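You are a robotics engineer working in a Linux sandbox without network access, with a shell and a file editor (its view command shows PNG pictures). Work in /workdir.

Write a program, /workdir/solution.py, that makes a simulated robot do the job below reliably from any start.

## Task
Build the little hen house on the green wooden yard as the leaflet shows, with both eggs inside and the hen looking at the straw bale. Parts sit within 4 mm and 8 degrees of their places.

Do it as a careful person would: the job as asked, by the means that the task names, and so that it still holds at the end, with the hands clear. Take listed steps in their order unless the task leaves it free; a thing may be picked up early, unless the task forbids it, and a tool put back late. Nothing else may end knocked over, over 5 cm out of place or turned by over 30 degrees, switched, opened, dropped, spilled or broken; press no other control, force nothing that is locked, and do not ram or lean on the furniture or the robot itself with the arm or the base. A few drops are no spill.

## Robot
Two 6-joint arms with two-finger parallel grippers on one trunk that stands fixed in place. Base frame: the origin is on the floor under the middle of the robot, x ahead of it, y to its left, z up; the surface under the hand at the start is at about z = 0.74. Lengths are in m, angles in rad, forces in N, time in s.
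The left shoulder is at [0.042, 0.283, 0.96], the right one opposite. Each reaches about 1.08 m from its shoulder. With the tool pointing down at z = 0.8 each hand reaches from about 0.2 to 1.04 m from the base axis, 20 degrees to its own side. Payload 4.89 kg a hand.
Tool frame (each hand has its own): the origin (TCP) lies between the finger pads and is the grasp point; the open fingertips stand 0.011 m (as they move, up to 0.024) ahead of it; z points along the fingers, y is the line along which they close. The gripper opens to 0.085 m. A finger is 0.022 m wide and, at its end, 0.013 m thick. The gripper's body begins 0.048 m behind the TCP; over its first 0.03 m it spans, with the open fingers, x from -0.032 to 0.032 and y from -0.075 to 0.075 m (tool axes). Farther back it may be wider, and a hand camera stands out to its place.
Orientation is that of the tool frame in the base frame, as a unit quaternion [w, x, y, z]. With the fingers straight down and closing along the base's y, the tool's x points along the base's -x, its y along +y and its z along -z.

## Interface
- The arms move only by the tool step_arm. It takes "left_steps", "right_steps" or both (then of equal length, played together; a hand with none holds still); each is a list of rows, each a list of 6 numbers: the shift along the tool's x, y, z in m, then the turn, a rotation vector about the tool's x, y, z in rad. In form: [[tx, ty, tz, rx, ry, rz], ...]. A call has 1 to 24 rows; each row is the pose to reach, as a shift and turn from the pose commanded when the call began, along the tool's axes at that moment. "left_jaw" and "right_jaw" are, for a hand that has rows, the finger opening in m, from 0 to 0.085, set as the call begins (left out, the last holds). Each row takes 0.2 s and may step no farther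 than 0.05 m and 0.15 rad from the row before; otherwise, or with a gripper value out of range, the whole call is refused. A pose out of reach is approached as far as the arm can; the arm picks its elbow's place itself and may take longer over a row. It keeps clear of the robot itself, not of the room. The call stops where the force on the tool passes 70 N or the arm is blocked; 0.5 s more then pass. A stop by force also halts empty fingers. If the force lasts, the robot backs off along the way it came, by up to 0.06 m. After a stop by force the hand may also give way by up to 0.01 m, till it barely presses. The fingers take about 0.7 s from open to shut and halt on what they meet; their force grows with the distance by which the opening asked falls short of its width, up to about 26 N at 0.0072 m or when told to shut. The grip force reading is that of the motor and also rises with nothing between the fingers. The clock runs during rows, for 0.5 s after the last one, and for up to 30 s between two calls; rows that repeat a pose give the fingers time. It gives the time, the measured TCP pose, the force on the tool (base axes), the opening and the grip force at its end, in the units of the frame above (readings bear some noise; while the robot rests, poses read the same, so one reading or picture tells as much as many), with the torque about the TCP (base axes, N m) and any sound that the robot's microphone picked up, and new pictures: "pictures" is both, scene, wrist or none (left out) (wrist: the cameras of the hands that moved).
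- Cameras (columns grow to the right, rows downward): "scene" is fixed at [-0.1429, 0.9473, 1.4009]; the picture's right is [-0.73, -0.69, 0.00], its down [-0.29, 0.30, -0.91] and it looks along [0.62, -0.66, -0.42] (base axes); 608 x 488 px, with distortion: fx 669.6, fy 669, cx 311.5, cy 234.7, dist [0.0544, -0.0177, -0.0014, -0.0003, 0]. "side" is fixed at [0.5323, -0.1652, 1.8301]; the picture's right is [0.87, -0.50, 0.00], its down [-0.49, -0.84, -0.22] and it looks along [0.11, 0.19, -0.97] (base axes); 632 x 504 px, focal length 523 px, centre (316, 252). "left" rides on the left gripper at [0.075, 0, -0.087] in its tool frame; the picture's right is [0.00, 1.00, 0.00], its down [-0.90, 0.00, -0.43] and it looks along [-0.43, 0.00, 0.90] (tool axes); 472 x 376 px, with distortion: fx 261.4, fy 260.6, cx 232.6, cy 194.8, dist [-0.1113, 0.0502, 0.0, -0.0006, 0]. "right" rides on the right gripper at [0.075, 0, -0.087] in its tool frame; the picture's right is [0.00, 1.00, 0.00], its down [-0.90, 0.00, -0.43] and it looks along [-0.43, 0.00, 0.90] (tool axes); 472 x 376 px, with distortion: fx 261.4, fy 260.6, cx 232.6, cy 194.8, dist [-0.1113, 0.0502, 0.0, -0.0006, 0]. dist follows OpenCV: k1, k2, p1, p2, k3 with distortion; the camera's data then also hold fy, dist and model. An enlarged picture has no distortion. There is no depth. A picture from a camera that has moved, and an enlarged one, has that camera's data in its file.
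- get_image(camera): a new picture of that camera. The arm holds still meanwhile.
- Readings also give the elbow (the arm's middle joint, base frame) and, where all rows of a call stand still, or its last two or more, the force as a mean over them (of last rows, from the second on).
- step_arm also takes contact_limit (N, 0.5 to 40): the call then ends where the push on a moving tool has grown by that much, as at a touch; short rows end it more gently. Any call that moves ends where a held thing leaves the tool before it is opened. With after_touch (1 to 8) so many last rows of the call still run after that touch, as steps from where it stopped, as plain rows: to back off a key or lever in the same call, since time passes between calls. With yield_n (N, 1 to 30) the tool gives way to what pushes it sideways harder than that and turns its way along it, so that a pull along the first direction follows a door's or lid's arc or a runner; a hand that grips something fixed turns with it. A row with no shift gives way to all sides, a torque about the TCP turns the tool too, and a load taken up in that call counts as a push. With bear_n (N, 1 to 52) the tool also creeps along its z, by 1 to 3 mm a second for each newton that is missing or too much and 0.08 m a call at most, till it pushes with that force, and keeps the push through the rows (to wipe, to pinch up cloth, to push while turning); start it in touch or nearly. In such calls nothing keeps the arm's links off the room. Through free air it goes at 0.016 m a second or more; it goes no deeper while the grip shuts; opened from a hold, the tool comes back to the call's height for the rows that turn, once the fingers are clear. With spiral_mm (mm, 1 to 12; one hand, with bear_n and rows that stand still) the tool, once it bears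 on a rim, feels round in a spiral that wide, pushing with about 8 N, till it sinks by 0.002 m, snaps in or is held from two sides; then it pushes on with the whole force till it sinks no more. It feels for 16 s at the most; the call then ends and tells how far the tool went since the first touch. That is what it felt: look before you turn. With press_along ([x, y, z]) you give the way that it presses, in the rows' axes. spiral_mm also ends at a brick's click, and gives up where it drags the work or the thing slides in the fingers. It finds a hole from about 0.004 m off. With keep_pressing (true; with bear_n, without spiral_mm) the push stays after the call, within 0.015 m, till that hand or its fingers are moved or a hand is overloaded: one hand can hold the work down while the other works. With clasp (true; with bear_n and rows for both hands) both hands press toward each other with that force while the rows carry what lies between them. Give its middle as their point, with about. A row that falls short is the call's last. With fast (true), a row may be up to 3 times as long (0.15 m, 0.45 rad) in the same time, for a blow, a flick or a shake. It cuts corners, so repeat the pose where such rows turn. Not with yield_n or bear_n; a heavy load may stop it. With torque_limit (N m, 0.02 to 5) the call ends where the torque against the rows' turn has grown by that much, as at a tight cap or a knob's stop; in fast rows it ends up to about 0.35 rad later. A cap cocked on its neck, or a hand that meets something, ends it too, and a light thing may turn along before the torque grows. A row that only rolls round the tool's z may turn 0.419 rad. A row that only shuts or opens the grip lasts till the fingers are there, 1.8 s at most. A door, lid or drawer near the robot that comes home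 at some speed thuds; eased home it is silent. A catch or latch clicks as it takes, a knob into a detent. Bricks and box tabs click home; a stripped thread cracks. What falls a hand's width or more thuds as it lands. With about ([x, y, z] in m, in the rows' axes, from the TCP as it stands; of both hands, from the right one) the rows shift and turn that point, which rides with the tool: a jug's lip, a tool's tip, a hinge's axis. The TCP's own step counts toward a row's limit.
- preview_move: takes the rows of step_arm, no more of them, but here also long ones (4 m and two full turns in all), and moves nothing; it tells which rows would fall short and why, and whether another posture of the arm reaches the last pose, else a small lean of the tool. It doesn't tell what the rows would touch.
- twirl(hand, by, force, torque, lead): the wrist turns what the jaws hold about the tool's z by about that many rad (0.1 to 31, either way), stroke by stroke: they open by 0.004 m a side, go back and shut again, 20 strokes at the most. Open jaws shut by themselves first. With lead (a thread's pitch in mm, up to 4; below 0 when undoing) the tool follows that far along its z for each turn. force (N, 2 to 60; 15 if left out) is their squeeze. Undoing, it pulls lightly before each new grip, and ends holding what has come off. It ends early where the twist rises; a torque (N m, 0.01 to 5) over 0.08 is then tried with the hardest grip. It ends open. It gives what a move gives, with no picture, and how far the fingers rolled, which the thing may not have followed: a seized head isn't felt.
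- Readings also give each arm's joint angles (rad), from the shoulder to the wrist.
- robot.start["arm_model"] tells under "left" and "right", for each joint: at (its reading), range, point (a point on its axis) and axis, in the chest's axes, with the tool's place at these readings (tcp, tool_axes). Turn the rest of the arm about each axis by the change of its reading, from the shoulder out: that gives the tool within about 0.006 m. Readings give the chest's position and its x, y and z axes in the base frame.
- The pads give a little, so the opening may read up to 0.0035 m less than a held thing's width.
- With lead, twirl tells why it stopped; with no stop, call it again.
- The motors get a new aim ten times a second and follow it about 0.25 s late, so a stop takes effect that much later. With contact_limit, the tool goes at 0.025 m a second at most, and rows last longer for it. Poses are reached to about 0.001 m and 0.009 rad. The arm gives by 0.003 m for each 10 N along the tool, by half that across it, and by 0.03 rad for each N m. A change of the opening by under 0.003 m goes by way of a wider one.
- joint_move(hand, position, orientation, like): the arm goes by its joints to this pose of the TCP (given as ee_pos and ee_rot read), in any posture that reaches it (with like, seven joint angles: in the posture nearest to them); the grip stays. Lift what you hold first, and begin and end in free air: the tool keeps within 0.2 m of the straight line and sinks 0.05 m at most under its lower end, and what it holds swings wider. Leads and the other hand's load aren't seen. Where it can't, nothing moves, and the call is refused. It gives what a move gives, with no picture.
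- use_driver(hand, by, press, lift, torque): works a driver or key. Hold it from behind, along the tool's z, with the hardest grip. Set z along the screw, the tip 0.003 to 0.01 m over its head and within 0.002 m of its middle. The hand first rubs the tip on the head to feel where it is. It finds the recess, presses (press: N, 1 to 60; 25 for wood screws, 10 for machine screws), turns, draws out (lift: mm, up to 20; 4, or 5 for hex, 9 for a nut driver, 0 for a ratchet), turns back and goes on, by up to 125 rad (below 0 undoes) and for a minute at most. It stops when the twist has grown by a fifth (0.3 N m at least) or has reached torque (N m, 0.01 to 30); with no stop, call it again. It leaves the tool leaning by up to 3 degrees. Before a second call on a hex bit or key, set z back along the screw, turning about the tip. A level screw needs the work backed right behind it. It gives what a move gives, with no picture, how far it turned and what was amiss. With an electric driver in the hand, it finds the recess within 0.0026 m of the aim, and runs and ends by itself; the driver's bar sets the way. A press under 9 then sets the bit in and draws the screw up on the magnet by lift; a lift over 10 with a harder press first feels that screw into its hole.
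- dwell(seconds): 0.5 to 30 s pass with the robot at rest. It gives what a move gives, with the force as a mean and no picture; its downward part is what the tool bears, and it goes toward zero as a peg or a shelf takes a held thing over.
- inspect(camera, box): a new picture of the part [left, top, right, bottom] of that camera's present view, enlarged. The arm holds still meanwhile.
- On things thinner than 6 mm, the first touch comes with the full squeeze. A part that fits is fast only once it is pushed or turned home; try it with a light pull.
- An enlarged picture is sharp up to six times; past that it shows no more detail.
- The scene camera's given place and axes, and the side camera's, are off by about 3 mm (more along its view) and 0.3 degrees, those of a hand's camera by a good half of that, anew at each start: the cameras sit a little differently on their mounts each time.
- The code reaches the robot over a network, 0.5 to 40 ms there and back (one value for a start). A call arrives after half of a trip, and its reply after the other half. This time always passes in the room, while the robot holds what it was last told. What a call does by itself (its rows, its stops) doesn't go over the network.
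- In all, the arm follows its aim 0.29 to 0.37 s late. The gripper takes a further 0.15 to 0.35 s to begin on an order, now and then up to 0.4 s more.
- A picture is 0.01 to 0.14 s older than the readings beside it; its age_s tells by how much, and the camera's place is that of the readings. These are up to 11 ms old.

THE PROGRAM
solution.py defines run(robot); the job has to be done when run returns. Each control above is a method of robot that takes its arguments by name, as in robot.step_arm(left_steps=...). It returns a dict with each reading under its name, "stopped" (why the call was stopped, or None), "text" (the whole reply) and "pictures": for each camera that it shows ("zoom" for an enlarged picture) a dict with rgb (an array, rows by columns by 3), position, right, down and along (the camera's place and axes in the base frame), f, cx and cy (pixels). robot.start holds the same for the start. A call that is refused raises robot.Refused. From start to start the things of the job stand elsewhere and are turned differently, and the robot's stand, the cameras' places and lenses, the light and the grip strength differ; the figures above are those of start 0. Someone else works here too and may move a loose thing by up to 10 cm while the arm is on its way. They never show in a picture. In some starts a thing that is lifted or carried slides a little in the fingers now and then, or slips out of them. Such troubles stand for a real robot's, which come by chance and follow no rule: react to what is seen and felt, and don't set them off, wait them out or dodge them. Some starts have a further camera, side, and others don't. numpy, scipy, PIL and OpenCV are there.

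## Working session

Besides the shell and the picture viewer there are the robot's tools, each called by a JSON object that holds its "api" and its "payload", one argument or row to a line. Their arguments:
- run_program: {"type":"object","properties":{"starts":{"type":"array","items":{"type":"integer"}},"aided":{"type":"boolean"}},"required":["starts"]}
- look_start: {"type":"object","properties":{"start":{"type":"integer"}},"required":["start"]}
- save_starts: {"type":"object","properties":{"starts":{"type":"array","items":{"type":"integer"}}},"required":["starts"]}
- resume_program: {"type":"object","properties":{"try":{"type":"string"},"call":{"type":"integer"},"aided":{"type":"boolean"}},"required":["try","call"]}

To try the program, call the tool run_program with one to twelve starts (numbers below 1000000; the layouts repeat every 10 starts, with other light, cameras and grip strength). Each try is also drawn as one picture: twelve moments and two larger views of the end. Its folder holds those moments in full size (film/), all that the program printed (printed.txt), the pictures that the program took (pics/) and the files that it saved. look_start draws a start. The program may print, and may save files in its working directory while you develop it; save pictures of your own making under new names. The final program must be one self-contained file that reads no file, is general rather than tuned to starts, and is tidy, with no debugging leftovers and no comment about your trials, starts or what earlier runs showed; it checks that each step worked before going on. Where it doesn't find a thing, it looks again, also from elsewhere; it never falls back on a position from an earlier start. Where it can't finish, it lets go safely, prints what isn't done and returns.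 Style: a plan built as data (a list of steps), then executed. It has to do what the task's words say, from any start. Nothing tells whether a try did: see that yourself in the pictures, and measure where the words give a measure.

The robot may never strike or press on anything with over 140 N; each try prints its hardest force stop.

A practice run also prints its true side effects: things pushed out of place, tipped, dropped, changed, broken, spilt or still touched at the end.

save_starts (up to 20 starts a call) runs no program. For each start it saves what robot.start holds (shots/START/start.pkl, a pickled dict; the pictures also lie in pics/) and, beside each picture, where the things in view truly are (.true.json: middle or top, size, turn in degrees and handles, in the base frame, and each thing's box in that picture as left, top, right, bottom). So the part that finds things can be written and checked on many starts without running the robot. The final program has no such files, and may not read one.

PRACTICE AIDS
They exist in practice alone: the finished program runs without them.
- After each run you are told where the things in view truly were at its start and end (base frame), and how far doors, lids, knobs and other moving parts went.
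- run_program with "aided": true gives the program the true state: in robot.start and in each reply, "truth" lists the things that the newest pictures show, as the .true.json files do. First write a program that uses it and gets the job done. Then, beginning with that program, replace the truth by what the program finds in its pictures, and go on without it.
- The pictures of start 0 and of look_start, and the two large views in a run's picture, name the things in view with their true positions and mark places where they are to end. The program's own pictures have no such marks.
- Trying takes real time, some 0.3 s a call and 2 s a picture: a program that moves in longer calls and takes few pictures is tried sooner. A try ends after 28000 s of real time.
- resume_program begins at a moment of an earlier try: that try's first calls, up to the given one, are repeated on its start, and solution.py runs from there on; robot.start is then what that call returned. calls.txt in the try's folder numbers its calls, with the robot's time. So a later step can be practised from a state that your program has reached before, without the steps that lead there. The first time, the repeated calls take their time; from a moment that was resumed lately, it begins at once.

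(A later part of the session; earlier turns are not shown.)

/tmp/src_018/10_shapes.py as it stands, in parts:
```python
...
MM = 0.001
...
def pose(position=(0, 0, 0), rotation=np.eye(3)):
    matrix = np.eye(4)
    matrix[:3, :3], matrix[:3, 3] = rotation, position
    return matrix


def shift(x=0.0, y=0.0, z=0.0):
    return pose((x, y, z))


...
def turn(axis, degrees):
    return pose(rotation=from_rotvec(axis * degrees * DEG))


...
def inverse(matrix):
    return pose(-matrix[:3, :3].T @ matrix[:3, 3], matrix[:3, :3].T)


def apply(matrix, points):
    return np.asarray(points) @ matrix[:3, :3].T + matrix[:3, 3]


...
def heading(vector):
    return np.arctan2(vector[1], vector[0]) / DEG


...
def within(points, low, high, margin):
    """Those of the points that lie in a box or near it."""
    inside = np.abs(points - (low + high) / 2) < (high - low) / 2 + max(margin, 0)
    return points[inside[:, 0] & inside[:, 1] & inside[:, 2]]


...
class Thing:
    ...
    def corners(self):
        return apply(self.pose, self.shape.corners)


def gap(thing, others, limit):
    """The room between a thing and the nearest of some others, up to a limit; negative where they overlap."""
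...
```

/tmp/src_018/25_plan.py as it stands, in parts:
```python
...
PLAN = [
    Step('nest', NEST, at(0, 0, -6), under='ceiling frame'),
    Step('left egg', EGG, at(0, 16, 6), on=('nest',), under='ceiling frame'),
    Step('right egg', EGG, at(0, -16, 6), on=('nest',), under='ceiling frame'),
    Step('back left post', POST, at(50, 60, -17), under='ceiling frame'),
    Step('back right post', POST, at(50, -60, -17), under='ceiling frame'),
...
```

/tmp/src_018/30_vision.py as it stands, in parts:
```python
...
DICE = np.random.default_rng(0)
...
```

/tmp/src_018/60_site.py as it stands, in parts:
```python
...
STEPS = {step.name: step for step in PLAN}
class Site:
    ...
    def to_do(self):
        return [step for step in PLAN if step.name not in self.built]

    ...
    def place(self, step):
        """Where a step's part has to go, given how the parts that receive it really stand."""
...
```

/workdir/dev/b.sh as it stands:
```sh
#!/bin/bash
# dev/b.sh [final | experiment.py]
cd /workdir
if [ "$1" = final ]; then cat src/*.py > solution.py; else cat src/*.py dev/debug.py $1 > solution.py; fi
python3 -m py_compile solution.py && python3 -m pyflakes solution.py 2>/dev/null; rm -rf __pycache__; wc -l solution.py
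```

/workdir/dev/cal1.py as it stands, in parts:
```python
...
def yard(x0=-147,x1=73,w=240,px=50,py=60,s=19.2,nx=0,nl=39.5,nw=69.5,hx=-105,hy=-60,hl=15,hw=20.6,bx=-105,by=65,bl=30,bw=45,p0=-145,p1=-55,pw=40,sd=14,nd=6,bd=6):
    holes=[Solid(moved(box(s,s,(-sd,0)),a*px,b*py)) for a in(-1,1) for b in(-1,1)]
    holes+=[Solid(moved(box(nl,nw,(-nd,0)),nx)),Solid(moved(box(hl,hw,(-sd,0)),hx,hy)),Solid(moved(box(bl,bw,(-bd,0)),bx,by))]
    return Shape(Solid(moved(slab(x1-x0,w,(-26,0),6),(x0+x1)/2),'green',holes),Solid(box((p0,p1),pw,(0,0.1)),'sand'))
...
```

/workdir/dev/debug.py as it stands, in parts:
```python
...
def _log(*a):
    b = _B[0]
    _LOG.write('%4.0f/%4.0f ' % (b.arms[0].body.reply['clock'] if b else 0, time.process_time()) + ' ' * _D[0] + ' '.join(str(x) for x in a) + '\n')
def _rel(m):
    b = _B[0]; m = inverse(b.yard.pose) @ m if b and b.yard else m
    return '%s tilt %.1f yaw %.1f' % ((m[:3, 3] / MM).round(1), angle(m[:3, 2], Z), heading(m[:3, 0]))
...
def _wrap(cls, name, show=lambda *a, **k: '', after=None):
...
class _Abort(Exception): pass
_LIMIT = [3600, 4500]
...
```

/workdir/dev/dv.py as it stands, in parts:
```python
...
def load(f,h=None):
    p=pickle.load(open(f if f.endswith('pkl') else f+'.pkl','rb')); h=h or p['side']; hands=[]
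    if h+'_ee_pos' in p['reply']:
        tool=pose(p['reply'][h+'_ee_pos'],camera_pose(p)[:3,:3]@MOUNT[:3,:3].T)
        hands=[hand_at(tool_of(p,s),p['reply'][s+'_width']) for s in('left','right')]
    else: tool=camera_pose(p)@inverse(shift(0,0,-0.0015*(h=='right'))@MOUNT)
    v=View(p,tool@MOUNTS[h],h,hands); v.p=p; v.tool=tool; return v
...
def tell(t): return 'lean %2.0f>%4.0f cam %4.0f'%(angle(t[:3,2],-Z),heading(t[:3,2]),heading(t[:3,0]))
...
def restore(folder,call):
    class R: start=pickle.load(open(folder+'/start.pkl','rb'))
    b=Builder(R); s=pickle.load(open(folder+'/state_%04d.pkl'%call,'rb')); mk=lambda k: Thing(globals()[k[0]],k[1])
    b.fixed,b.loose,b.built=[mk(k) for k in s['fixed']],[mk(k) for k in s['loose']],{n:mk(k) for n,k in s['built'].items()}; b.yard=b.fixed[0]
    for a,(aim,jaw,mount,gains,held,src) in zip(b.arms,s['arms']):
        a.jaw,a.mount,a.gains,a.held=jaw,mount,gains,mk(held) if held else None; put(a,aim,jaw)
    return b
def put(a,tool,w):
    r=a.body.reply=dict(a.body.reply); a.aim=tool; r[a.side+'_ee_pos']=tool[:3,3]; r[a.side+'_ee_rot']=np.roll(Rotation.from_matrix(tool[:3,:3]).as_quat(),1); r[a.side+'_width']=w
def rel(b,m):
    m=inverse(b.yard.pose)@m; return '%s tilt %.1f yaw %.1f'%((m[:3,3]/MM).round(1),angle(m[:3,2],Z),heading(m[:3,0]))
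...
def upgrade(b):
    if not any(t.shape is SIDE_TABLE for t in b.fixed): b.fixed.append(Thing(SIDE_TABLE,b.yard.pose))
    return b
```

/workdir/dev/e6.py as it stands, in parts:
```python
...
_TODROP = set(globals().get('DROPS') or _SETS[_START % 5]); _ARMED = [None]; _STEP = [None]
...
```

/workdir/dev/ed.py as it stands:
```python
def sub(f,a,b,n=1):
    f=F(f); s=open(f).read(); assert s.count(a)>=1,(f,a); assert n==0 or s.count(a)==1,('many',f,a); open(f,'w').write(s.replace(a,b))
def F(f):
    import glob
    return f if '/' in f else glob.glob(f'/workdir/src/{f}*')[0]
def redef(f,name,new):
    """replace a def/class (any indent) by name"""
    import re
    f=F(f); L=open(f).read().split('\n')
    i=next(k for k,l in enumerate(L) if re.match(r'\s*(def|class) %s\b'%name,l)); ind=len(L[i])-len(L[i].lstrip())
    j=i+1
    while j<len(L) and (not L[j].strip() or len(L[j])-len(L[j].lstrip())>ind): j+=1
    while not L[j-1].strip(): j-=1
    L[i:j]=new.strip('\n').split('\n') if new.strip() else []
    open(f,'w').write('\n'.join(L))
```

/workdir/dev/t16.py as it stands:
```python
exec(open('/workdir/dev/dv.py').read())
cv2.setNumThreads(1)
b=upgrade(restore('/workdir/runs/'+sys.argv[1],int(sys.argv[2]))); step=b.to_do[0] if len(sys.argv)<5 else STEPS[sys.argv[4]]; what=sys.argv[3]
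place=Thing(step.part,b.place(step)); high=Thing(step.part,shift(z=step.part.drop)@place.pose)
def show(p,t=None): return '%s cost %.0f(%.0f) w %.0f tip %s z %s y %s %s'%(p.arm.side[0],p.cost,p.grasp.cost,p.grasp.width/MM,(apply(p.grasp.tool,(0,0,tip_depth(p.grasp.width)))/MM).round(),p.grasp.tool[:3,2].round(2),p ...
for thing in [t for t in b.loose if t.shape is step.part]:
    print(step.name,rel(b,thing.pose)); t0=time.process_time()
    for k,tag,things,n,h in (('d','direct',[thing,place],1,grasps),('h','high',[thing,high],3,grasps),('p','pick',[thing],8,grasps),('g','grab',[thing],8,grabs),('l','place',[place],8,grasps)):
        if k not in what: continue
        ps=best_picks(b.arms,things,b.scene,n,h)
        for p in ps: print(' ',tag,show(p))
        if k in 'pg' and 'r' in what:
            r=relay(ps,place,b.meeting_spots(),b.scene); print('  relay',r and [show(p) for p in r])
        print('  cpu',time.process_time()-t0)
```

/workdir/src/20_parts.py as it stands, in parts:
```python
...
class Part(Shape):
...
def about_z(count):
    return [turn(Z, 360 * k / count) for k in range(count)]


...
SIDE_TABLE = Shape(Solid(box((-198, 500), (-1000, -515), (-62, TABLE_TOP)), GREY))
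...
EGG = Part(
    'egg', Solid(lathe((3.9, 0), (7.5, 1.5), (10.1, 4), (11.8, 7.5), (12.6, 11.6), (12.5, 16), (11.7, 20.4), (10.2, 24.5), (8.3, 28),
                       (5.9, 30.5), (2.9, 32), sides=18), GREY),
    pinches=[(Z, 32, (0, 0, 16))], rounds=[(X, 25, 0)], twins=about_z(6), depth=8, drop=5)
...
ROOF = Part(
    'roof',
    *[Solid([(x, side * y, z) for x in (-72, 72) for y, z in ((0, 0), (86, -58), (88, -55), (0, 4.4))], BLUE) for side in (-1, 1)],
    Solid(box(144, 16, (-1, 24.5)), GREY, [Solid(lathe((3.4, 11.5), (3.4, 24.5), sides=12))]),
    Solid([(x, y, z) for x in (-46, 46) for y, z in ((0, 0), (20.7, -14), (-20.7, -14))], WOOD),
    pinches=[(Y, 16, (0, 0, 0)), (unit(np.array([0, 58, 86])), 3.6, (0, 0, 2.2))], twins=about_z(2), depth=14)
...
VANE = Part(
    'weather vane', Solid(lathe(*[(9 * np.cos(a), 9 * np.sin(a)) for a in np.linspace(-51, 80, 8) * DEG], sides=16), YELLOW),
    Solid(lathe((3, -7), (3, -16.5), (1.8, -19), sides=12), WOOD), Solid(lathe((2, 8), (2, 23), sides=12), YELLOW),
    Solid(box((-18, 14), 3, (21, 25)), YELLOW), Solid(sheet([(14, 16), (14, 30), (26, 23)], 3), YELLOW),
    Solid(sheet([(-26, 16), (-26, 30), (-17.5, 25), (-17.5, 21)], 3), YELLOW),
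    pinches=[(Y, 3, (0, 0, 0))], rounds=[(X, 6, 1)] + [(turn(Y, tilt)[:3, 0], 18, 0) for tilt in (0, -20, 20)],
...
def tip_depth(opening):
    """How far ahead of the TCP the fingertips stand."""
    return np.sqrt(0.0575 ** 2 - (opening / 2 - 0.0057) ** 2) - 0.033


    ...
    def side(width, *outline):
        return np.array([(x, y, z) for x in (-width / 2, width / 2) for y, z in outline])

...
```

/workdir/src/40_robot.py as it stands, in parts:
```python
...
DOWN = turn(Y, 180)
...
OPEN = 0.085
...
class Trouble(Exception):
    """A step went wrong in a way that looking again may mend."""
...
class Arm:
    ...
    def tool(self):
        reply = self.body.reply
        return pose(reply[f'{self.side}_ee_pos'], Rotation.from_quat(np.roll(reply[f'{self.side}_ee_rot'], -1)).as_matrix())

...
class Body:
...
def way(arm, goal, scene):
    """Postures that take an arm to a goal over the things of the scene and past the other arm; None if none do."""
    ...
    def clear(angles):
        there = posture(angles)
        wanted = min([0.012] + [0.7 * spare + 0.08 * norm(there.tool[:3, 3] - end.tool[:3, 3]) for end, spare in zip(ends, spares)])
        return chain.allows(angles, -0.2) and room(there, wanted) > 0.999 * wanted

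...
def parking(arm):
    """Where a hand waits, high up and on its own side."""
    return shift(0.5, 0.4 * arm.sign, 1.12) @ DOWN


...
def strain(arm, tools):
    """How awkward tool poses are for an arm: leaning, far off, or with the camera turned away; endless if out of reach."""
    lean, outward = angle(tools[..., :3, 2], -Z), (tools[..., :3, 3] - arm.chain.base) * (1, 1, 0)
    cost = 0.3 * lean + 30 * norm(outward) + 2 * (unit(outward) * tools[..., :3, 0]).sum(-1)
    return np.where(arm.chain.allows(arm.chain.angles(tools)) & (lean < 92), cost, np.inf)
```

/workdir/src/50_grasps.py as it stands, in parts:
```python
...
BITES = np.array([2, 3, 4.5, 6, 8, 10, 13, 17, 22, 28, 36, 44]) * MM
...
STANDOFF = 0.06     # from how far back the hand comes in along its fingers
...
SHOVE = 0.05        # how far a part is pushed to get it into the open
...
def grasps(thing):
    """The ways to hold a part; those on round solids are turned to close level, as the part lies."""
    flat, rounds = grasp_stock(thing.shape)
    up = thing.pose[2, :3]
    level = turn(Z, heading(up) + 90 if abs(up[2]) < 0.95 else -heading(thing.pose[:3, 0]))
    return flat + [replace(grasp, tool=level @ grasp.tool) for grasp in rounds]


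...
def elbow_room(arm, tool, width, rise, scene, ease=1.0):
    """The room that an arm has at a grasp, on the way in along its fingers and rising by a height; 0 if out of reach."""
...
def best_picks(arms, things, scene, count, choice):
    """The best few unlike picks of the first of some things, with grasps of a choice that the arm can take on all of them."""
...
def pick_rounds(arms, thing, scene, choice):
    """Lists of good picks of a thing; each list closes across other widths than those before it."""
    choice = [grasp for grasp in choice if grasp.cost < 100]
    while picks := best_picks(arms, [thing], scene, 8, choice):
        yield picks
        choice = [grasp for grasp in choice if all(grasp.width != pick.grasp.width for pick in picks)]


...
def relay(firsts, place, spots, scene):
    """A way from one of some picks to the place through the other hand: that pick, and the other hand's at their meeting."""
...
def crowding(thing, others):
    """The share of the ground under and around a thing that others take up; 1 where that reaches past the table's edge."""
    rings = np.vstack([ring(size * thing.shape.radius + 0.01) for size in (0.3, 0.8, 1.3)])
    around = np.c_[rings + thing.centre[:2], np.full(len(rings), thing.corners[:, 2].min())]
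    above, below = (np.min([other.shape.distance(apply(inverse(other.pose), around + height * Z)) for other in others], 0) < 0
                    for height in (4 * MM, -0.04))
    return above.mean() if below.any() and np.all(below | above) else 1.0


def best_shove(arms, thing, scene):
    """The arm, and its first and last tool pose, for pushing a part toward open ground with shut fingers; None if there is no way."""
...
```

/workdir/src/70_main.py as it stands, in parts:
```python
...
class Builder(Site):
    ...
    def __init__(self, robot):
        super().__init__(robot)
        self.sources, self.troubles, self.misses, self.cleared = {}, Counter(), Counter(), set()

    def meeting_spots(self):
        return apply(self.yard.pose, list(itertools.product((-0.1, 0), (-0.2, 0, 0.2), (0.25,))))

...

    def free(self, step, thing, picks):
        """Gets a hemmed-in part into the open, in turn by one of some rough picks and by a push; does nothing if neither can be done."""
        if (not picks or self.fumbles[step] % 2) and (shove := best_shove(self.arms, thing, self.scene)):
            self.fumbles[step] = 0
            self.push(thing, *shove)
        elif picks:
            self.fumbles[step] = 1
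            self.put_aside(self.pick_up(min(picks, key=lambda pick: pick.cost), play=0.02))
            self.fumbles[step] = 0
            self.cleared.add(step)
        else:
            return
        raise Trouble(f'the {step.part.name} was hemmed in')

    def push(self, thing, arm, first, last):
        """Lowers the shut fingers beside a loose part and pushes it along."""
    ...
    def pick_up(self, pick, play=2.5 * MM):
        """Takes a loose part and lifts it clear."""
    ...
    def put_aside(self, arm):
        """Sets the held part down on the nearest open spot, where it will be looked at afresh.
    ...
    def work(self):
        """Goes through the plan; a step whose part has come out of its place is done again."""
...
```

```bash
cd /workdir; python3 - <<'E'
exec(open('dev/ed.py').read())
redef('70','free','''
    def free(self, step, thing, picks):
        """Gets a hemmed-in part into the open, by one of some rough picks and by a push in turn; does nothing if neither can be done."""
        self.freeings[step] += 1
        if (self.freeings[step] % 2 == 0 or not picks) and (shove := best_shove(self.arms, thing, self.scene)):
            self.push(thing, *shove)
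        elif picks:
            self.put_aside(self.pick_up(min(picks, key=lambda pick: pick.cost), play=0.02))
            self.cleared.add(step)
        else:
            return
        raise Trouble(f'the {step.part.name} was hemmed in')
''')
sub('70',"        self.sources, self.troubles, self.misses, self.cleared = {}, Counter(), Counter(), set()\n",
"        self.troubles, self.misses, self.freeings = Counter(), Counter(), Counter()\n        self.sources, self.cleared = {}, set()\n")
sub('50',"for height in (4 * MM, -0.04))\n    return above.mean() if below.any() and np.all(below | above) else 1.0","for height in (4 * MM, -12 * MM))\n    return above.mean() if below.all() else 1.0")
sub('50',"1 where that reaches past the table's edge.","1 where the ground falls away.")
sub('/workdir/dev/t16.py',"ps=best_picks(b.arms,things,b.scene,n,h)","ps=best_picks(b.arms,things,b.scene,n,h(things[0]))")
E
cat > dev/t20.py <<'E'
exec(open('/workdir/dev/dv.py').read())
cv2.setNumThreads(1)
for run,call,part in (('018_start84',925,VANE),('018_start84',1059,VANE),('018_start83',None,VANE),('018_start85',None,VANE),('018_start80',None,VANE),('018_start82',268,EGG)):
    if call is None: call=int([l for l in open(f'/workdir/runs/{run}/log.txt') if '======== weather' in l][0].split()[-1])
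    b=upgrade(restore('/workdir/runs/'+run,call)); thing=[t for t in b.loose if t.shape is part][0]; t0=time.process_time()
    print(run,rel(b,thing.pose),'crowd',crowding(thing,[o for o in b.scene if o is not thing]))
    for k in range(3):
        s=best_shove(b.arms,thing,b.scene)
        print('  ',s and (s[0].side,rel(b,s[1]@shift(z=tip_depth(0))),'dir %.0f'%heading((s[2]-s[1])[:3,3]),bool(way(s[0],s[1]@shift(z=-STANDOFF),b.scene))),'%.1f'%(time.process_time()-t0))
E
python3 dev/t20.py
```

```text
018_start84 [ 183.8 -395.9  -24.8] tilt 68.4 yaw -150.5 crowd 0.3333333333333333
   ('right', '[ 177.1 -348.8  -23.7] tilt 180.0 yaw 179.9', 'dir -90', True) 1.8
   ('right', '[ 174.5 -351.5  -20.7] tilt 180.0 yaw 179.9', 'dir -90', True) 3.7
   ('right', '[ 174.5 -351.5  -20.7] tilt 180.0 yaw 179.9', 'dir -90', True) 5.3
018_start84 [ 187.5 -375.8  -24.9] tilt 70.5 yaw -145.8 crowd 0.4
   ('right', '[ 179.1 -328.5  -23.8] tilt 180.0 yaw 179.9', 'dir -90', False) 1.6
   ('right', '[ 179.1 -328.5  -23.8] tilt 180.0 yaw 179.9', 'dir -90', False) 3.3
   ('right', '[ 179.1 -328.5  -23.8] tilt 180.0 yaw 179.9', 'dir -90', False) 4.8
018_start83 [ 185.1 -389.5  -24.3] tilt 67.0 yaw -132.9 crowd 0.36666666666666664
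   ('right', '[ 176.2 -342.6  -23.5] tilt 180.0 yaw -179.9', 'dir -90', True) 1.9
   ('right', '[ 176.2 -342.6  -23.5] tilt 180.0 yaw -179.9', 'dir -90', True) 3.8
   ('right', '[ 176.2 -342.6  -23.5] tilt 180.0 yaw -179.9', 'dir -90', True) 5.3
018_start85 [ -14.2 -429.3  -24.7] tilt 83.9 yaw 128.2 crowd 0.45
   None 0.7
   None 1.4
   None 2.2
018_start80 [-135.9 -145.9  -16.5] tilt 105.6 yaw -77.0 crowd 0.18333333333333332
   ('left', '[-157.1 -130.1  -13.7] tilt 180.0 yaw -120.1', 'dir -30', False) 2.5
   ('right', '[-157.1 -130.1  -13.7] tilt 180.0 yaw -120.1', 'dir -30', False) 5.0
   ('right', '[-157.1 -130.1  -13.7] tilt 180.0 yaw -120.1', 'dir -30', False) 7.5
018_start82 [ -15.5 -158.6  -11.5] tilt 99.0 yaw -119.6 crowd 0.0
   None 0.5
   None 0.9
   None 1.4
```

```bash
cd /workdir; cat > dev/t21.py <<'E'
exec(open('/workdir/dev/dv.py').read())
cv2.setNumThreads(1)
for run,call,part in (('018_start85',None,VANE),('018_start84',1059,VANE),('018_start80',None,VANE)):
    if call is None: call=int([l for l in open(f'/workdir/runs/{run}/log.txt') if '======== weather' in l][0].split()[-1])
    b=upgrade(restore('/workdir/runs/'+run,call)); thing=[t for t in b.loose if t.shape is part][0]; others=[o for o in b.scene if o is not thing]
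    print(run,'low',(thing.corners[:,2].min()-b.yard.pose[2,3])/MM,np.ptp(thing.corners[:,2]))
    for yaw in range(0,360,30):
        ahead=apply(turn(Z,yaw),X); track = [Thing(thing.shape, shift(*ahead * distance + 2 * MM * Z) @ thing.pose) for distance in np.linspace(0, SHOVE, 6)[1:]]
        print(yaw,'%.2f %.1f'%(crowding(track[-1],others),min(gap(t,others,MM) for t in track)/MM),end=' | ')
    s=best_shove(b.arms,thing,b.scene)
    if s:
        put(s[0].other,parking(s[0].other),OPEN); print('\nway',bool(way(s[0],s[1]@shift(z=-STANDOFF),b.scene)))
    print()
E
python3 dev/t21.py
```

```text
018_start85 low -33.47620602059054 0.01942128940950949
0 0.45 -8.4 | 30 0.72 -5.3 | 60 0.90 -5.9 | 90 0.92 -5.4 | 120 0.90 -5.9 | 150 0.72 -5.4 | 180 0.45 -8.5 | 210 0.20 -4.2 | 240 0.05 1.0 | 270 0.02 1.0 | 300 0.05 -1.1 | 330 0.20 -4.8 | 
018_start84 low -33.826415194615485 0.030663656964424746
0 0.00 1.0 | 30 0.02 1.0 | 60 0.13 1.0 | 90 0.42 1.0 | 120 0.65 -5.0 | 150 0.83 -4.2 | 180 0.87 -5.0 | 210 0.67 -4.1 | 240 0.35 -5.7 | 270 0.18 1.0 | 300 0.08 1.0 | 330 0.02 1.0 | 
way True

018_start80 low -26.668643027717543 0.019199526908785014
0 0.22 -3.7 | 30 0.50 -8.1 | 60 0.60 -12.7 | 90 0.48 -12.7 | 120 1.00 -7.5 | 150 1.00 -1.7 | 180 1.00 1.0 | 210 1.00 1.0 | 240 1.00 1.0 | 270 0.00 1.0 | 300 0.00 0.8 | 330 0.07 0.1 | 
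way True
```

```bash
cd /workdir; python3 - <<'E'
exec(open('dev/ed.py').read())
redef('50','best_shove','''
def best_shove(arms, thing, scene):
    """The arm, and its first and last tool pose, for pushing a part toward open ground with shut fingers; None if there is no way."""
    others, points, options = [other for other in scene if other is not thing], apply(thing.pose, thing.shape.wire), []
    for yaw in range(0, 360, 30):
        ahead = apply(turn(Z, yaw), X)
        track = [Thing(thing.shape, shift(*ahead * distance + 2 * MM * Z) @ thing.pose) for distance in np.linspace(0, SHOVE, 6)[1:]]
        relief = crowding(thing, others) - crowding(track[-1], others)
        if relief < 0.08 or any(gap(there, others, MM) < -MM for there in track):
            continue
        for rise, aside in itertools.product(BITES[BITES < np.ptp(points[:, 2]) - 4 * MM], (0, -0.01, 0.01, -0.02, 0.02)):
            frame = shift(*points.mean(0)[:2], points[:, 2].min() + rise) @ turn(Z, yaw) @ shift(y=aside)
            met = within(apply(inverse(frame), points), np.array([-1, -0.008, 2 * MM]), np.array([1, 0.008, 1]), 0)
            for arm, roll in itertools.product(arms, about_z(4)) if len(met) else ():
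                first = frame @ shift(met[:, 0].min() - 0.018, 0, tip_depth(0)) @ DOWN @ roll
                cost = strain(arm, first) - 100 * relief + (2 * rise + abs(aside)) / MM + DICE.uniform(0, 10)
                options.append((cost, arm, first, ahead))
    for _, arm, first, ahead in sorted(options, key=lambda option: option[0]):
        tools = [shift(*ahead * distance) @ first for distance in np.linspace(0, SHOVE + 0.01, 7)]
        if elbow_room(arm, first, 0, 0, scene) and all(elbow_room(arm, tool, 0, 0, others) for tool in tools[1:]):
            return arm, first, tools[-1]
    return None
''')
E
python3 dev/t20.py; cat > dev/t22.py <<'E'
exec(open('/workdir/dev/dv.py').read())
cv2.setNumThreads(1)
def show(p,t=None): return '%s cost %.0f(%.0f) w %.0f tip %s z %s y %s %s'%(p.arm.side[0],p.cost,p.grasp.cost,p.grasp.width/MM,(apply(p.grasp.tool,(0,0,tip_depth(p.grasp.width)))/MM).round(),p.grasp.tool[:3,2].round(2),p.grasp.tool[:3,1].round(2),tell(p.tool))
b=upgrade(restore('/workdir/runs/018_start82',int(sys.argv[1]))); step=b.to_do[0]; place=Thing(step.part,b.place(step))
thing=[t for t in b.loose if t.shape is EGG][0]; t0=time.process_time()
for firsts in pick_rounds(b.arms,thing,b.scene,grasps(thing)):
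    print([show(p) for p in firsts[:2]],time.process_time()-t0)
    r=relay(firsts,place,b.meeting_spots(),b.scene); print('  relay',r and [show(p) for p in r],time.process_time()-t0)
E
python3 dev/t22.py 268
```

```text
018_start84 [ 183.8 -395.9  -24.8] tilt 68.4 yaw -150.5 crowd 0.3333333333333333
   ('right', '[ 192.5 -340.3  -29.2] tilt 180.0 yaw 179.9', 'dir -90', True) 3.0
   ('right', '[ 192.5 -339.9  -31.7] tilt 180.0 yaw 179.9', 'dir -90', True) 5.6
   ('right', '[ 192.5 -339.9  -30.7] tilt 180.0 yaw 179.9', 'dir -90', True) 8.5
018_start84 [ 187.5 -375.8  -24.9] tilt 70.5 yaw -145.8 crowd 0.4
   ('right', '[ 195.3 -318.9  -31.8] tilt 180.0 yaw 179.9', 'dir -90', False) 2.9
   ('right', '[ 195.3 -318.9  -31.8] tilt 180.0 yaw 179.9', 'dir -90', False) 5.7
   ('right', '[ 195.3 -318.9  -31.8] tilt 180.0 yaw -90.1', 'dir -90', False) 8.7
018_start83 [ 185.1 -389.5  -24.3] tilt 67.0 yaw -132.9 crowd 0.36666666666666664
   ('right', '[ 191.8 -331.8  -30.5] tilt 180.0 yaw -179.9', 'dir -90', True) 2.9
   ('right', '[ 191.8 -331.8  -30.5] tilt 180.0 yaw -179.9', 'dir -90', True) 5.7
   ('right', '[ 191.8 -331.8  -31.5] tilt 180.0 yaw -179.9', 'dir -90', True) 8.2
018_start85 [ -14.2 -429.3  -24.7] tilt 83.9 yaw 128.2 crowd 0.45
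   None 2.0
   None 4.0
   None 5.8
018_start80 [-135.9 -145.9  -16.5] tilt 105.6 yaw -77.0 crowd 0.18333333333333332
   ('right', '[-154.2 -127.7  -13.7] tilt 180.0 yaw -150.1', 'dir -60', False) 2.7
   ('right', '[-154.2 -127.7  -13.7] tilt 180.0 yaw -150.1', 'dir -60', False) 5.1
   ('right', '[-154.2 -127.7  -13.7] tilt 180.0 yaw -150.1', 'dir -60', False) 7.7
018_start82 [ -15.5 -158.6  -11.5] tilt 99.0 yaw -119.6 crowd 0.0
   None 0.5
   None 1.0
   None 1.4
['r cost 65(40) w 25 tip [-4. -1. 14.] z [-0.97 -0.26 -0.  ] y [-0.26  0.97  0.  ] lean  9>   1 cam -179', 'r cost 65(40) w 25 tip [ 4.  1. 14.] z [0.97 0.26 0.  ] y [ 0.26 -0.97  0.  ] lean  9>   1 cam -179'] 3.4251464590000005
  relay None 43.399750263
['r cost 72(42) w 32 tip [ 4.  1. 16.] z [0.97 0.26 0.  ] y [0. 0. 1.] lean  9>   0 cam  -89', 'r cost 72(42) w 32 tip [-1. -4. 16.] z [-0.26 -0.97  0.  ] y [0. 0. 1.] lean  9>   0 cam  -89'] 46.122823889
  relay ['r cost 72(42) w 32 tip [ 4.  1. 16.] z [0.97 0.26 0.  ] y [0. 0. 1.] lean  9>   0 cam  -89', 'l cost 116(64) w 25 tip [ 0.  1. 14.] z [-0.   -0.87 -0.5 ] y [-1.  0.  0.] lean 68>-111 cam  171'] 86.558922861
```

```bash
cd /workdir; cat > dev/e8.py <<'E'
def _load_state(b, f):
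    s = pickle.load(open(f, 'rb')); mk = lambda k: Thing(globals()[k[0]], k[1])
    b.fixed, b.loose, b.built = [mk(k) for k in s['fixed']], [mk(k) for k in s['loose']], {n: mk(k) for n, k in s['built'].items()}; b.yard = b.fixed[0]
    if not any(t.shape is SIDE_TABLE for t in b.fixed): b.fixed.append(Thing(SIDE_TABLE, b.yard.pose))
    for a, (aim, jaw, mount, gains, held, src) in zip(b.arms, s['arms']): a.mount, a.gains = mount, gains
    b.recover = lambda: delattr(b, 'recover')
_wrap(Builder, 'push', lambda s, t, a, f, l: '%s %s dir %.0f' % (a.side, _rel(f @ shift(z=tip_depth(0))), heading((l - f)[:3, 3])))
def EXPERIMENT(b):
    import glob
    _load_state(b, sorted(glob.glob('/workdir/runs/01[78]_start%d/state_*' % _START))[0])
    _LIMIT[:] = 1900, 2400
    if _START % 10 in (3, 4):
        vane = STEPS['weather vane']; PLAN[:] = [STEPS['roof'], vane]; _TODROP.clear()
        b.built['roof'] = Thing(ROOF, b.yard.pose @ STEPS['roof'].place); b.unseen.add('roof'); b.freeings[vane] = 1
        def insert(arm, tool): _log('DEV READY'); print('DEV READY'); raise _Abort()
        b.insert = insert
    else:
        PLAN[3:] = []; _TODROP.clear(); _TODROP.update(['left egg', 'right egg'])
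    b.work()
E
cat dev/e6.py dev/e8.py > /tmp/x.py; dev/b.sh /tmp/x.py
```

```text
2263 solution.py
```

{"api": "run_program", "payload": {
  "starts": [84,74,83,82,71,77,79,80]
}}

```text
start 84: the program ran to its end; ended at 404 s after 122 calls; force stops 0; side effects: house vane is still touched; picture: runs/020_start84/film.png
truly, at the start (base frame, m): grooved post middle [0.61, 0.202, 0.805], turned -90.0 degrees; grooved post middle [0.685, 0.202, 0.805], turned -90.0 degrees; grooved post middle [0.76, 0.202, 0.805], turned -90.0 degrees; grooved post middle [0.835, 0.202, 0.805], turned -90.0 degrees; plain wall middle [0.808, -0.234, 0.791], turned 0.0 degrees; window wall middle [0.808, -0.278, 0.791], turned 0.0 degrees; doorway wall middle [0.808, -0.322, 0.791], turned 0.0 degrees; window wall middle [0.808, -0.366, 0.791], turned 0.0 degrees; ceiling frame middle [0.667, 0.339, 0.753], turned -95.0 degrees; roof gable middle [0.808, -0.145, 0.786], turned 0.0 degrees; roof gable middle [0.808, -0.189, 0.786], turned 0.0 degrees; hen house roof middle [0.841, 0.404, 0.786], turned 96.0 degrees; weather vane middle [0.908, -0.365, 0.751], turned -151.0 degrees; nesting block middle [0.676, -0.151, 0.758], turned 134.0 degrees; wooden egg middle [0.68, -0.265, 0.776], turned -90.0 degrees; wooden egg middle [0.608, -0.265, 0.776], turned -90.0 degrees
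truly, at the end (base frame, m): grooved post middle [0.61, 0.202, 0.805], turned -90.0 degrees; grooved post middle [0.685, 0.202, 0.805], turned -90.0 degrees; grooved post middle [0.76, 0.202, 0.805], turned -90.0 degrees; grooved post middle [0.835, 0.202, 0.805], turned -90.0 degrees; plain wall middle [0.808, -0.234, 0.791], turned 0.0 degrees; window wall middle [0.808, -0.278, 0.791], turned 0.0 degrees; doorway wall middle [0.808, -0.322, 0.791], turned 0.0 degrees; window wall middle [0.808, -0.366, 0.791], turned 0.0 degrees; ceiling frame middle [0.667, 0.339, 0.753], turned -95.0 degrees; roof gable middle [0.808, -0.145, 0.786], turned 0.0 degrees; roof gable middle [0.808, -0.189, 0.786], turned 0.0 degrees; hen house roof middle [0.841, 0.404, 0.786], turned 96.0 degrees; weather vane middle [0.727, 0.025, 0.985], turned -90.0 degrees; nesting block middle [0.676, -0.151, 0.758], turned 134.0 degrees; wooden egg middle [0.68, -0.265, 0.776], turned -90.0 degrees; wooden egg middle [0.608, -0.265, 0.776], turned -90.0 degrees
weather vane: the weather vane was hemmed in
weather vane: the weather vane has shifted far in the fingers
DEV READY
DEV ABORT

start 74: the program ran to its end; ended at 431 s after 129 calls; force stops 0; side effects: house vane is still touched; picture: runs/020_start74/film.png
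truly, at the start (base frame, m): grooved post middle [0.61, 0.202, 0.805], turned -90.0 degrees; grooved post middle [0.685, 0.202, 0.805], turned -90.0 degrees; grooved post middle [0.76, 0.202, 0.805], turned -90.0 degrees; grooved post middle [0.835, 0.202, 0.805], turned -90.0 degrees; plain wall middle [0.808, -0.235, 0.791], turned 0.0 degrees; window wall middle [0.808, -0.279, 0.791], turned 0.0 degrees; doorway wall middle [0.808, -0.323, 0.791], turned 0.0 degrees; window wall middle [0.808, -0.367, 0.791], turned 0.0 degrees; ceiling frame middle [0.667, 0.339, 0.753], turned -95.0 degrees; roof gable middle [0.808, -0.145, 0.786], turned 0.0 degrees; roof gable middle [0.808, -0.189, 0.786], turned 0.0 degrees; hen house roof middle [0.841, 0.403, 0.786], turned 96.0 degrees; weather vane middle [0.908, -0.366, 0.751], turned -151.0 degrees; nesting block middle [0.676, -0.151, 0.758], turned 134.0 degrees; wooden egg middle [0.68, -0.265, 0.776], turned -90.0 degrees; wooden egg middle [0.608, -0.265, 0.776], turned -90.0 degrees
truly, at the end (base frame, m): grooved post middle [0.61, 0.202, 0.805], turned -90.0 degrees; grooved post middle [0.685, 0.202, 0.805], turned -90.0 degrees; grooved post middle [0.76, 0.202, 0.805], turned -90.0 degrees; grooved post middle [0.835, 0.202, 0.805], turned -90.0 degrees; plain wall middle [0.808, -0.235, 0.791], turned 0.0 degrees; window wall middle [0.808, -0.279, 0.791], turned 0.0 degrees; doorway wall middle [0.808, -0.323, 0.791], turned 0.0 degrees; window wall middle [0.808, -0.367, 0.791], turned 0.0 degrees; ceiling frame middle [0.667, 0.339, 0.753], turned -95.0 degrees; roof gable middle [0.808, -0.145, 0.786], turned 0.0 degrees; roof gable middle [0.808, -0.189, 0.786], turned 0.0 degrees; hen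 house roof middle [0.841, 0.403, 0.786], turned 96.0 degrees; weather vane middle [0.724, 0.024, 0.983], turned -90.0 degrees; nesting block middle [0.676, -0.151, 0.758], turned 134.0 degrees; wooden egg middle [0.68, -0.265, 0.776], turned -90.0 degrees; wooden egg middle [0.608, -0.265, 0.776], turned -90.0 degrees
weather vane: the weather vane was hemmed in
weather vane: the weather vane has shifted far in the fingers
DEV READY
DEV ABORT

start 83: the program ran to its end; ended at 333 s after 97 calls; force stops 0; side effects: house vane is still touched; picture: runs/020_start83/film.png
truly, at the start (base frame, m): grooved post middle [0.51, 0.302, 0.805], turned -90.0 degrees; grooved post middle [0.585, 0.302, 0.805], turned -90.0 degrees; grooved post middle [0.66, 0.302, 0.805], turned -90.0 degrees; grooved post middle [0.735, 0.302, 0.805], turned -90.0 degrees; plain wall middle [0.708, -0.135, 0.791], turned 0.0 degrees; window wall middle [0.708, -0.179, 0.791], turned 0.0 degrees; doorway wall middle [0.708, -0.223, 0.791], turned 0.0 degrees; window wall middle [0.708, -0.267, 0.791], turned 0.0 degrees; ceiling frame middle [0.538, 0.507, 0.753], turned 8.0 degrees; roof gable middle [0.708, -0.045, 0.786], turned 0.0 degrees; roof gable middle [0.708, -0.089, 0.786], turned 0.0 degrees; hen house roof middle [0.769, 0.485, 0.786], turned 56.0 degrees; weather vane middle [0.807, -0.261, 0.751], turned -133.0 degrees; nesting block middle [0.509, -0.344, 0.75], turned -160.0 degrees; wooden egg middle [0.58, -0.165, 0.776], turned -90.0 degrees; wooden egg middle [0.508, -0.165, 0.776], turned -90.0 degrees
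truly, at the end (base frame, m): grooved post middle [0.51, 0.302, 0.805], turned -90.0 degrees; grooved post middle [0.585, 0.302, 0.805], turned -90.0 degrees; grooved post middle [0.66, 0.302, 0.805], turned -90.0 degrees; grooved post middle [0.735, 0.302, 0.805], turned -90.0 degrees; plain wall middle [0.708, -0.135, 0.791], turned 0.0 degrees; window wall middle [0.708, -0.179, 0.791], turned 0.0 degrees; doorway wall middle [0.708, -0.223, 0.791], turned 0.0 degrees; window wall middle [0.708, -0.267, 0.791], turned 0.0 degrees; ceiling frame middle [0.538, 0.507, 0.753], turned 8.0 degrees; roof gable middle [0.708, -0.045, 0.786], turned 0.0 degrees; roof gable middle [0.708, -0.089, 0.786], turned 0.0 degrees; hen house roof middle [0.769, 0.485, 0.786], turned 56.0 degrees; weather vane middle [0.626, 0.123, 0.985], turned -90.0 degrees; nesting block middle [0.509, -0.344, 0.75], turned -160.0 degrees; wooden egg middle [0.58, -0.165, 0.776], turned -90.0 degrees; wooden egg middle [0.508, -0.165, 0.776], turned -90.0 degrees
weather vane: the weather vane was hemmed in
weather vane: the left hand has no free way
DEV READY
DEV ABORT

start 82: the program ran to its end; ended at 1211 s after 443 calls; force stops 0; side effects: house egg1 on the floor; picture: runs/020_start82/film.png
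truly, at the start (base frame, m): grooved post middle [0.56, 0.302, 0.805], turned -90.0 degrees; grooved post middle [0.635, 0.302, 0.805], turned -90.0 degrees; grooved post middle [0.71, 0.302, 0.805], turned -90.0 degrees; grooved post middle [0.785, 0.302, 0.805], turned -90.0 degrees; plain wall middle [0.758, -0.135, 0.791], turned 0.0 degrees; window wall middle [0.758, -0.179, 0.791], turned 0.0 degrees; doorway wall middle [0.758, -0.223, 0.791], turned 0.0 degrees; window wall middle [0.758, -0.267, 0.791], turned 0.0 degrees; ceiling frame middle [0.572, 0.497, 0.753], turned 65.0 degrees; roof gable middle [0.758, -0.045, 0.786], turned 0.0 degrees; roof gable middle [0.758, -0.089, 0.786], turned 0.0 degrees; hen house roof middle [0.795, 0.533, 0.786], turned 14.0 degrees; weather vane middle [0.664, -0.214, 0.77], turned -92.0 degrees; nesting block middle [0.849, 0.058, 0.758], turned -140.0 degrees; wooden egg middle [0.63, -0.165, 0.776], turned -90.0 degrees; wooden egg middle [0.558, -0.165, 0.776], turned -90.0 degrees
truly, at the end (base frame, m): grooved post middle [0.56, 0.302, 0.805], turned -90.0 degrees; grooved post middle [0.635, 0.302, 0.805], turned -90.0 degrees; grooved post middle [0.71, 0.302, 0.805], turned -90.0 degrees; grooved post middle [0.785, 0.302, 0.805], turned -90.0 degrees; plain wall middle [0.758, -0.135, 0.791], turned 0.0 degrees; window wall middle [0.758, -0.179, 0.791], turned 0.0 degrees; doorway wall middle [0.758, -0.223, 0.791], turned 0.0 degrees; window wall middle [0.758, -0.267, 0.791], turned 0.0 degrees; ceiling frame middle [0.572, 0.497, 0.753], turned 65.0 degrees; roof gable middle [0.758, -0.045, 0.786], turned 0.0 degrees; roof gable middle [0.758, -0.089, 0.786], turned 0.0 degrees; hen house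 roof middle [0.795, 0.533, 0.786], turned 14.0 degrees; weather vane middle [0.666, -0.206, 0.76], turned -134.0 degrees; nesting block middle [0.675, 0.125, 0.778], turned -90.0 degrees; wooden egg middle [0.674, 0.141, 0.797], turned -117.0 degrees; wooden egg middle [0.276, -0.177, 0.012], turned -81.0 degrees
DEV DROP egg
left egg: the egg slipped out of the fingers
DEV DROP egg
right egg: the egg slipped out of the fingers
right egg: the egg isn't to be seen
right egg: the egg isn't to be seen
right egg: the egg isn't to be seen
right egg: the egg isn't to be seen
right egg: no hand can get at the egg
DEV SKIP right egg
All parts have been put in.
No longer to be seen: right egg.

start 71: the program ran to its end; ended at 554 s after 230 calls; force stops 0; side effects: none; picture: runs/020_start71/film.png
truly, at the start (base frame, m): grooved post middle [0.66, 0.252, 0.805], turned -90.0 degrees; grooved post middle [0.735, 0.252, 0.805], turned -90.0 degrees; grooved post middle [0.81, 0.252, 0.805], turned -90.0 degrees; grooved post middle [0.885, 0.252, 0.805], turned -90.0 degrees; plain wall middle [0.858, -0.185, 0.791], turned 0.0 degrees; window wall middle [0.858, -0.229, 0.791], turned 0.0 degrees; doorway wall middle [0.858, -0.273, 0.791], turned 0.0 degrees; window wall middle [0.858, -0.317, 0.791], turned 0.0 degrees; ceiling frame middle [0.684, 0.44, 0.753], turned -27.0 degrees; roof gable middle [0.858, -0.095, 0.786], turned 0.0 degrees; roof gable middle [0.858, -0.139, 0.786], turned 0.0 degrees; hen house roof middle [0.925, 0.434, 0.786], turned -93.0 degrees; weather vane middle [0.603, -0.202, 0.765], turned -147.0 degrees; nesting block middle [0.787, -0.394, 0.75], turned 22.0 degrees; wooden egg middle [0.73, -0.215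, 0.776], turned -90.0 degrees; wooden egg middle [0.658, -0.215, 0.776], turned -90.0 degrees
truly, at the end (base frame, m): grooved post middle [0.66, 0.252, 0.805], turned -90.0 degrees; grooved post middle [0.735, 0.252, 0.805], turned -90.0 degrees; grooved post middle [0.81, 0.252, 0.805], turned -90.0 degrees; grooved post middle [0.885, 0.252, 0.805], turned -90.0 degrees; plain wall middle [0.858, -0.185, 0.791], turned 0.0 degrees; window wall middle [0.858, -0.229, 0.791], turned 0.0 degrees; doorway wall middle [0.858, -0.273, 0.791], turned 0.0 degrees; window wall middle [0.858, -0.317, 0.791], turned 0.0 degrees; ceiling frame middle [0.684, 0.44, 0.753], turned -27.0 degrees; roof gable middle [0.858, -0.095, 0.786], turned 0.0 degrees; roof gable middle [0.858, -0.139, 0.786], turned 0.0 degrees; hen house roof middle [0.925, 0.434, 0.786], turned -93.0 degrees; weather vane middle [0.603, -0.202, 0.765], turned -147.0 degrees; nesting block middle [0.775, 0.075, 0.778], turned 91.0 degrees; wooden egg middle [0.774, 0.091, 0.797], turned -81.0 degrees; wooden egg middle [0.775, 0.058, 0.797], turned -173.0 degrees
DEV DROP egg
left egg: the egg slipped out of the fingers
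DEV DROP egg
right egg: the egg slipped out of the fingers
All parts have been put in.

start 77: the program ran to its end; ended at 776 s after 248 calls; force stops 0; side effects: none; picture: runs/020_start77/film.png
truly, at the start (base frame, m): grooved post middle [0.71, 0.102, 0.805], turned -90.0 degrees; grooved post middle [0.785, 0.102, 0.805], turned -90.0 degrees; grooved post middle [0.86, 0.102, 0.805], turned -90.0 degrees; grooved post middle [0.935, 0.102, 0.805], turned -90.0 degrees; plain wall middle [0.908, -0.335, 0.791], turned 0.0 degrees; window wall middle [0.908, -0.379, 0.791], turned 0.0 degrees; doorway wall middle [0.908, -0.423, 0.791], turned 0.0 degrees; window wall middle [0.908, -0.467, 0.791], turned 0.0 degrees; ceiling frame middle [0.746, 0.289, 0.753], turned 92.0 degrees; roof gable middle [0.908, -0.245, 0.786], turned 0.0 degrees; roof gable middle [0.908, -0.289, 0.786], turned 0.0 degrees; hen house roof middle [0.954, 0.313, 0.786], turned 65.0 degrees; weather vane middle [0.748, -0.304, 0.756], turned -75.0 degrees; nesting block middle [0.777, -0.546, 0.75], turned -95.0 degrees; wooden egg middle [0.78, -0.365, 0.776], turned -90.0 degrees; wooden egg middle [0.708, -0.365, 0.776], turned -90.0 degrees
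truly, at the end (base frame, m): grooved post middle [0.71, 0.102, 0.805], turned -90.0 degrees; grooved post middle [0.785, 0.102, 0.805], turned -90.0 degrees; grooved post middle [0.86, 0.102, 0.805], turned -90.0 degrees; grooved post middle [0.935, 0.102, 0.805], turned -90.0 degrees; plain wall middle [0.908, -0.335, 0.791], turned 0.0 degrees; window wall middle [0.908, -0.379, 0.791], turned 0.0 degrees; doorway wall middle [0.908, -0.423, 0.791], turned 0.0 degrees; window wall middle [0.908, -0.467, 0.791], turned 0.0 degrees; ceiling frame middle [0.746, 0.289, 0.753], turned 92.0 degrees; roof gable middle [0.908, -0.245, 0.786], turned 0.0 degrees; roof gable middle [0.908, -0.289, 0.786], turned 0.0 degrees; hen house roof middle [0.954, 0.313, 0.786], turned 65.0 degrees; weather vane middle [0.75, -0.304, 0.756], turned -75.0 degrees; nesting block middle [0.825, -0.076, 0.778], turned -90.0 degrees; wooden egg middle [0.723, -0.209, 0.76], turned -130.0 degrees; wooden egg middle [0.825, -0.06, 0.797], turned -90.0 degrees
DEV DROP egg
left egg: the egg slipped out of the fingers
DEV DROP egg
right egg: the egg slipped out of the fingers
right egg: no hand can get at the egg
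right egg: no hand can get at the egg
right egg: no hand can get at the egg
right egg: no hand can get at the egg
right egg: no hand can get at the egg
DEV SKIP right egg
All parts have been put in.
No longer to be seen: right egg.

start 79: the program ran to its end; ended at 950 s after 320 calls; force stops 0; side effects: none; picture: runs/020_start79/film.png
truly, at the start (base frame, m): grooved post middle [0.56, 0.302, 0.805], turned -90.0 degrees; grooved post middle [0.635, 0.302, 0.805], turned -90.0 degrees; grooved post middle [0.71, 0.302, 0.805], turned -90.0 degrees; grooved post middle [0.785, 0.302, 0.805], turned -90.0 degrees; plain wall middle [0.758, -0.135, 0.791], turned 0.0 degrees; window wall middle [0.758, -0.179, 0.791], turned 0.0 degrees; doorway wall middle [0.758, -0.223, 0.791], turned 0.0 degrees; window wall middle [0.758, -0.267, 0.791], turned 0.0 degrees; ceiling frame middle [0.588, 0.445, 0.753], turned -90.0 degrees; roof gable middle [0.758, -0.045, 0.786], turned 0.0 degrees; roof gable middle [0.758, -0.089, 0.786], turned 0.0 degrees; hen house roof middle [0.798, 0.446, 0.79], turned 99.0 degrees; weather vane middle [0.506, -0.264, 0.765], turned -45.0 degrees; nesting block middle [0.517, -0.09, 0.758], turned -95.0 degrees; wooden egg middle [0.63, -0.165, 0.776], turned -90.0 degrees; wooden egg middle [0.558, -0.165, 0.776], turned -90.0 degrees
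truly, at the end (base frame, m): grooved post middle [0.56, 0.302, 0.805], turned -90.0 degrees; grooved post middle [0.635, 0.302, 0.805], turned -90.0 degrees; grooved post middle [0.71, 0.302, 0.805], turned -90.0 degrees; grooved post middle [0.785, 0.302, 0.805], turned -90.0 degrees; plain wall middle [0.758, -0.135, 0.791], turned 0.0 degrees; window wall middle [0.758, -0.179, 0.791], turned 0.0 degrees; doorway wall middle [0.758, -0.223, 0.791], turned 0.0 degrees; window wall middle [0.758, -0.267, 0.791], turned 0.0 degrees; ceiling frame middle [0.588, 0.445, 0.753], turned -90.0 degrees; roof gable middle [0.758, -0.045, 0.786], turned 0.0 degrees; roof gable middle [0.758, -0.089, 0.786], turned 0.0 degrees; hen house roof middle [0.801, 0.446, 0.79], turned 99.0 degrees; weather vane middle [0.506, -0.264, 0.765], turned -45.0 degrees; nesting block middle [0.675, 0.125, 0.778], turned -90.0 degrees; wooden egg middle [0.676, 0.11, 0.797], turned -142.0 degrees; wooden egg middle [0.676, 0.141, 0.797], turned -89.0 degrees
DEV DROP egg
left egg: the egg slipped out of the fingers
DEV DROP egg
right egg: the egg slipped out of the fingers
right egg: the fingers missed the egg
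right egg: the fingers missed the egg
All parts have been put in.

start 80: the program ran to its end; ended at 522 s after 220 calls; force stops 0; side effects: none; picture: runs/020_start80/film.png
truly, at the start (base frame, m): grooved post middle [0.61, 0.202, 0.805], turned -90.0 degrees; grooved post middle [0.685, 0.202, 0.805], turned -90.0 degrees; grooved post middle [0.76, 0.202, 0.805], turned -90.0 degrees; grooved post middle [0.835, 0.202, 0.805], turned -90.0 degrees; plain wall middle [0.808, -0.235, 0.791], turned 0.0 degrees; window wall middle [0.808, -0.279, 0.791], turned 0.0 degrees; doorway wall middle [0.808, -0.323, 0.791], turned 0.0 degrees; window wall middle [0.808, -0.367, 0.791], turned 0.0 degrees; ceiling frame middle [0.669, 0.388, 0.753], turned 20.0 degrees; roof gable middle [0.808, -0.145, 0.786], turned 0.0 degrees; roof gable middle [0.808, -0.189, 0.786], turned 0.0 degrees; hen house roof middle [0.849, 0.422, 0.786], turned 92.0 degrees; weather vane middle [0.584, -0.122, 0.756], turned -77.0 degrees; nesting block middle [0.874, -0.067, 0.758], turned 94.0 degrees; wooden egg middle [0.68, -0.265, 0.776], turned -90.0 degrees; wooden egg middle [0.608, -0.265, 0.776], turned -90.0 degrees
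truly, at the end (base frame, m): grooved post middle [0.61, 0.202, 0.805], turned -90.0 degrees; grooved post middle [0.685, 0.202, 0.805], turned -90.0 degrees; grooved post middle [0.76, 0.202, 0.805], turned -90.0 degrees; grooved post middle [0.835, 0.202, 0.805], turned -90.0 degrees; plain wall middle [0.808, -0.235, 0.791], turned 0.0 degrees; window wall middle [0.808, -0.279, 0.791], turned 0.0 degrees; doorway wall middle [0.808, -0.323, 0.791], turned 0.0 degrees; window wall middle [0.808, -0.367, 0.791], turned 0.0 degrees; ceiling frame middle [0.669, 0.388, 0.753], turned 20.0 degrees; roof gable middle [0.808, -0.145, 0.786], turned 0.0 degrees; roof gable middle [0.808, -0.189, 0.786], turned 0.0 degrees; hen house roof middle [0.849, 0.422, 0.786], turned 92.0 degrees; weather vane middle [0.584, -0.122, 0.756], turned -77.0 degrees; nesting block middle [0.725, 0.025, 0.778], turned 90.0 degrees; wooden egg middle [0.725, 0.04, 0.797], turned -72.0 degrees; wooden egg middle [0.725, 0.01, 0.797], turned -4.0 degrees
DEV DROP egg
left egg: the egg slipped out of the fingers
DEV DROP egg
right egg: the egg slipped out of the fingers
All parts have been put in.
```

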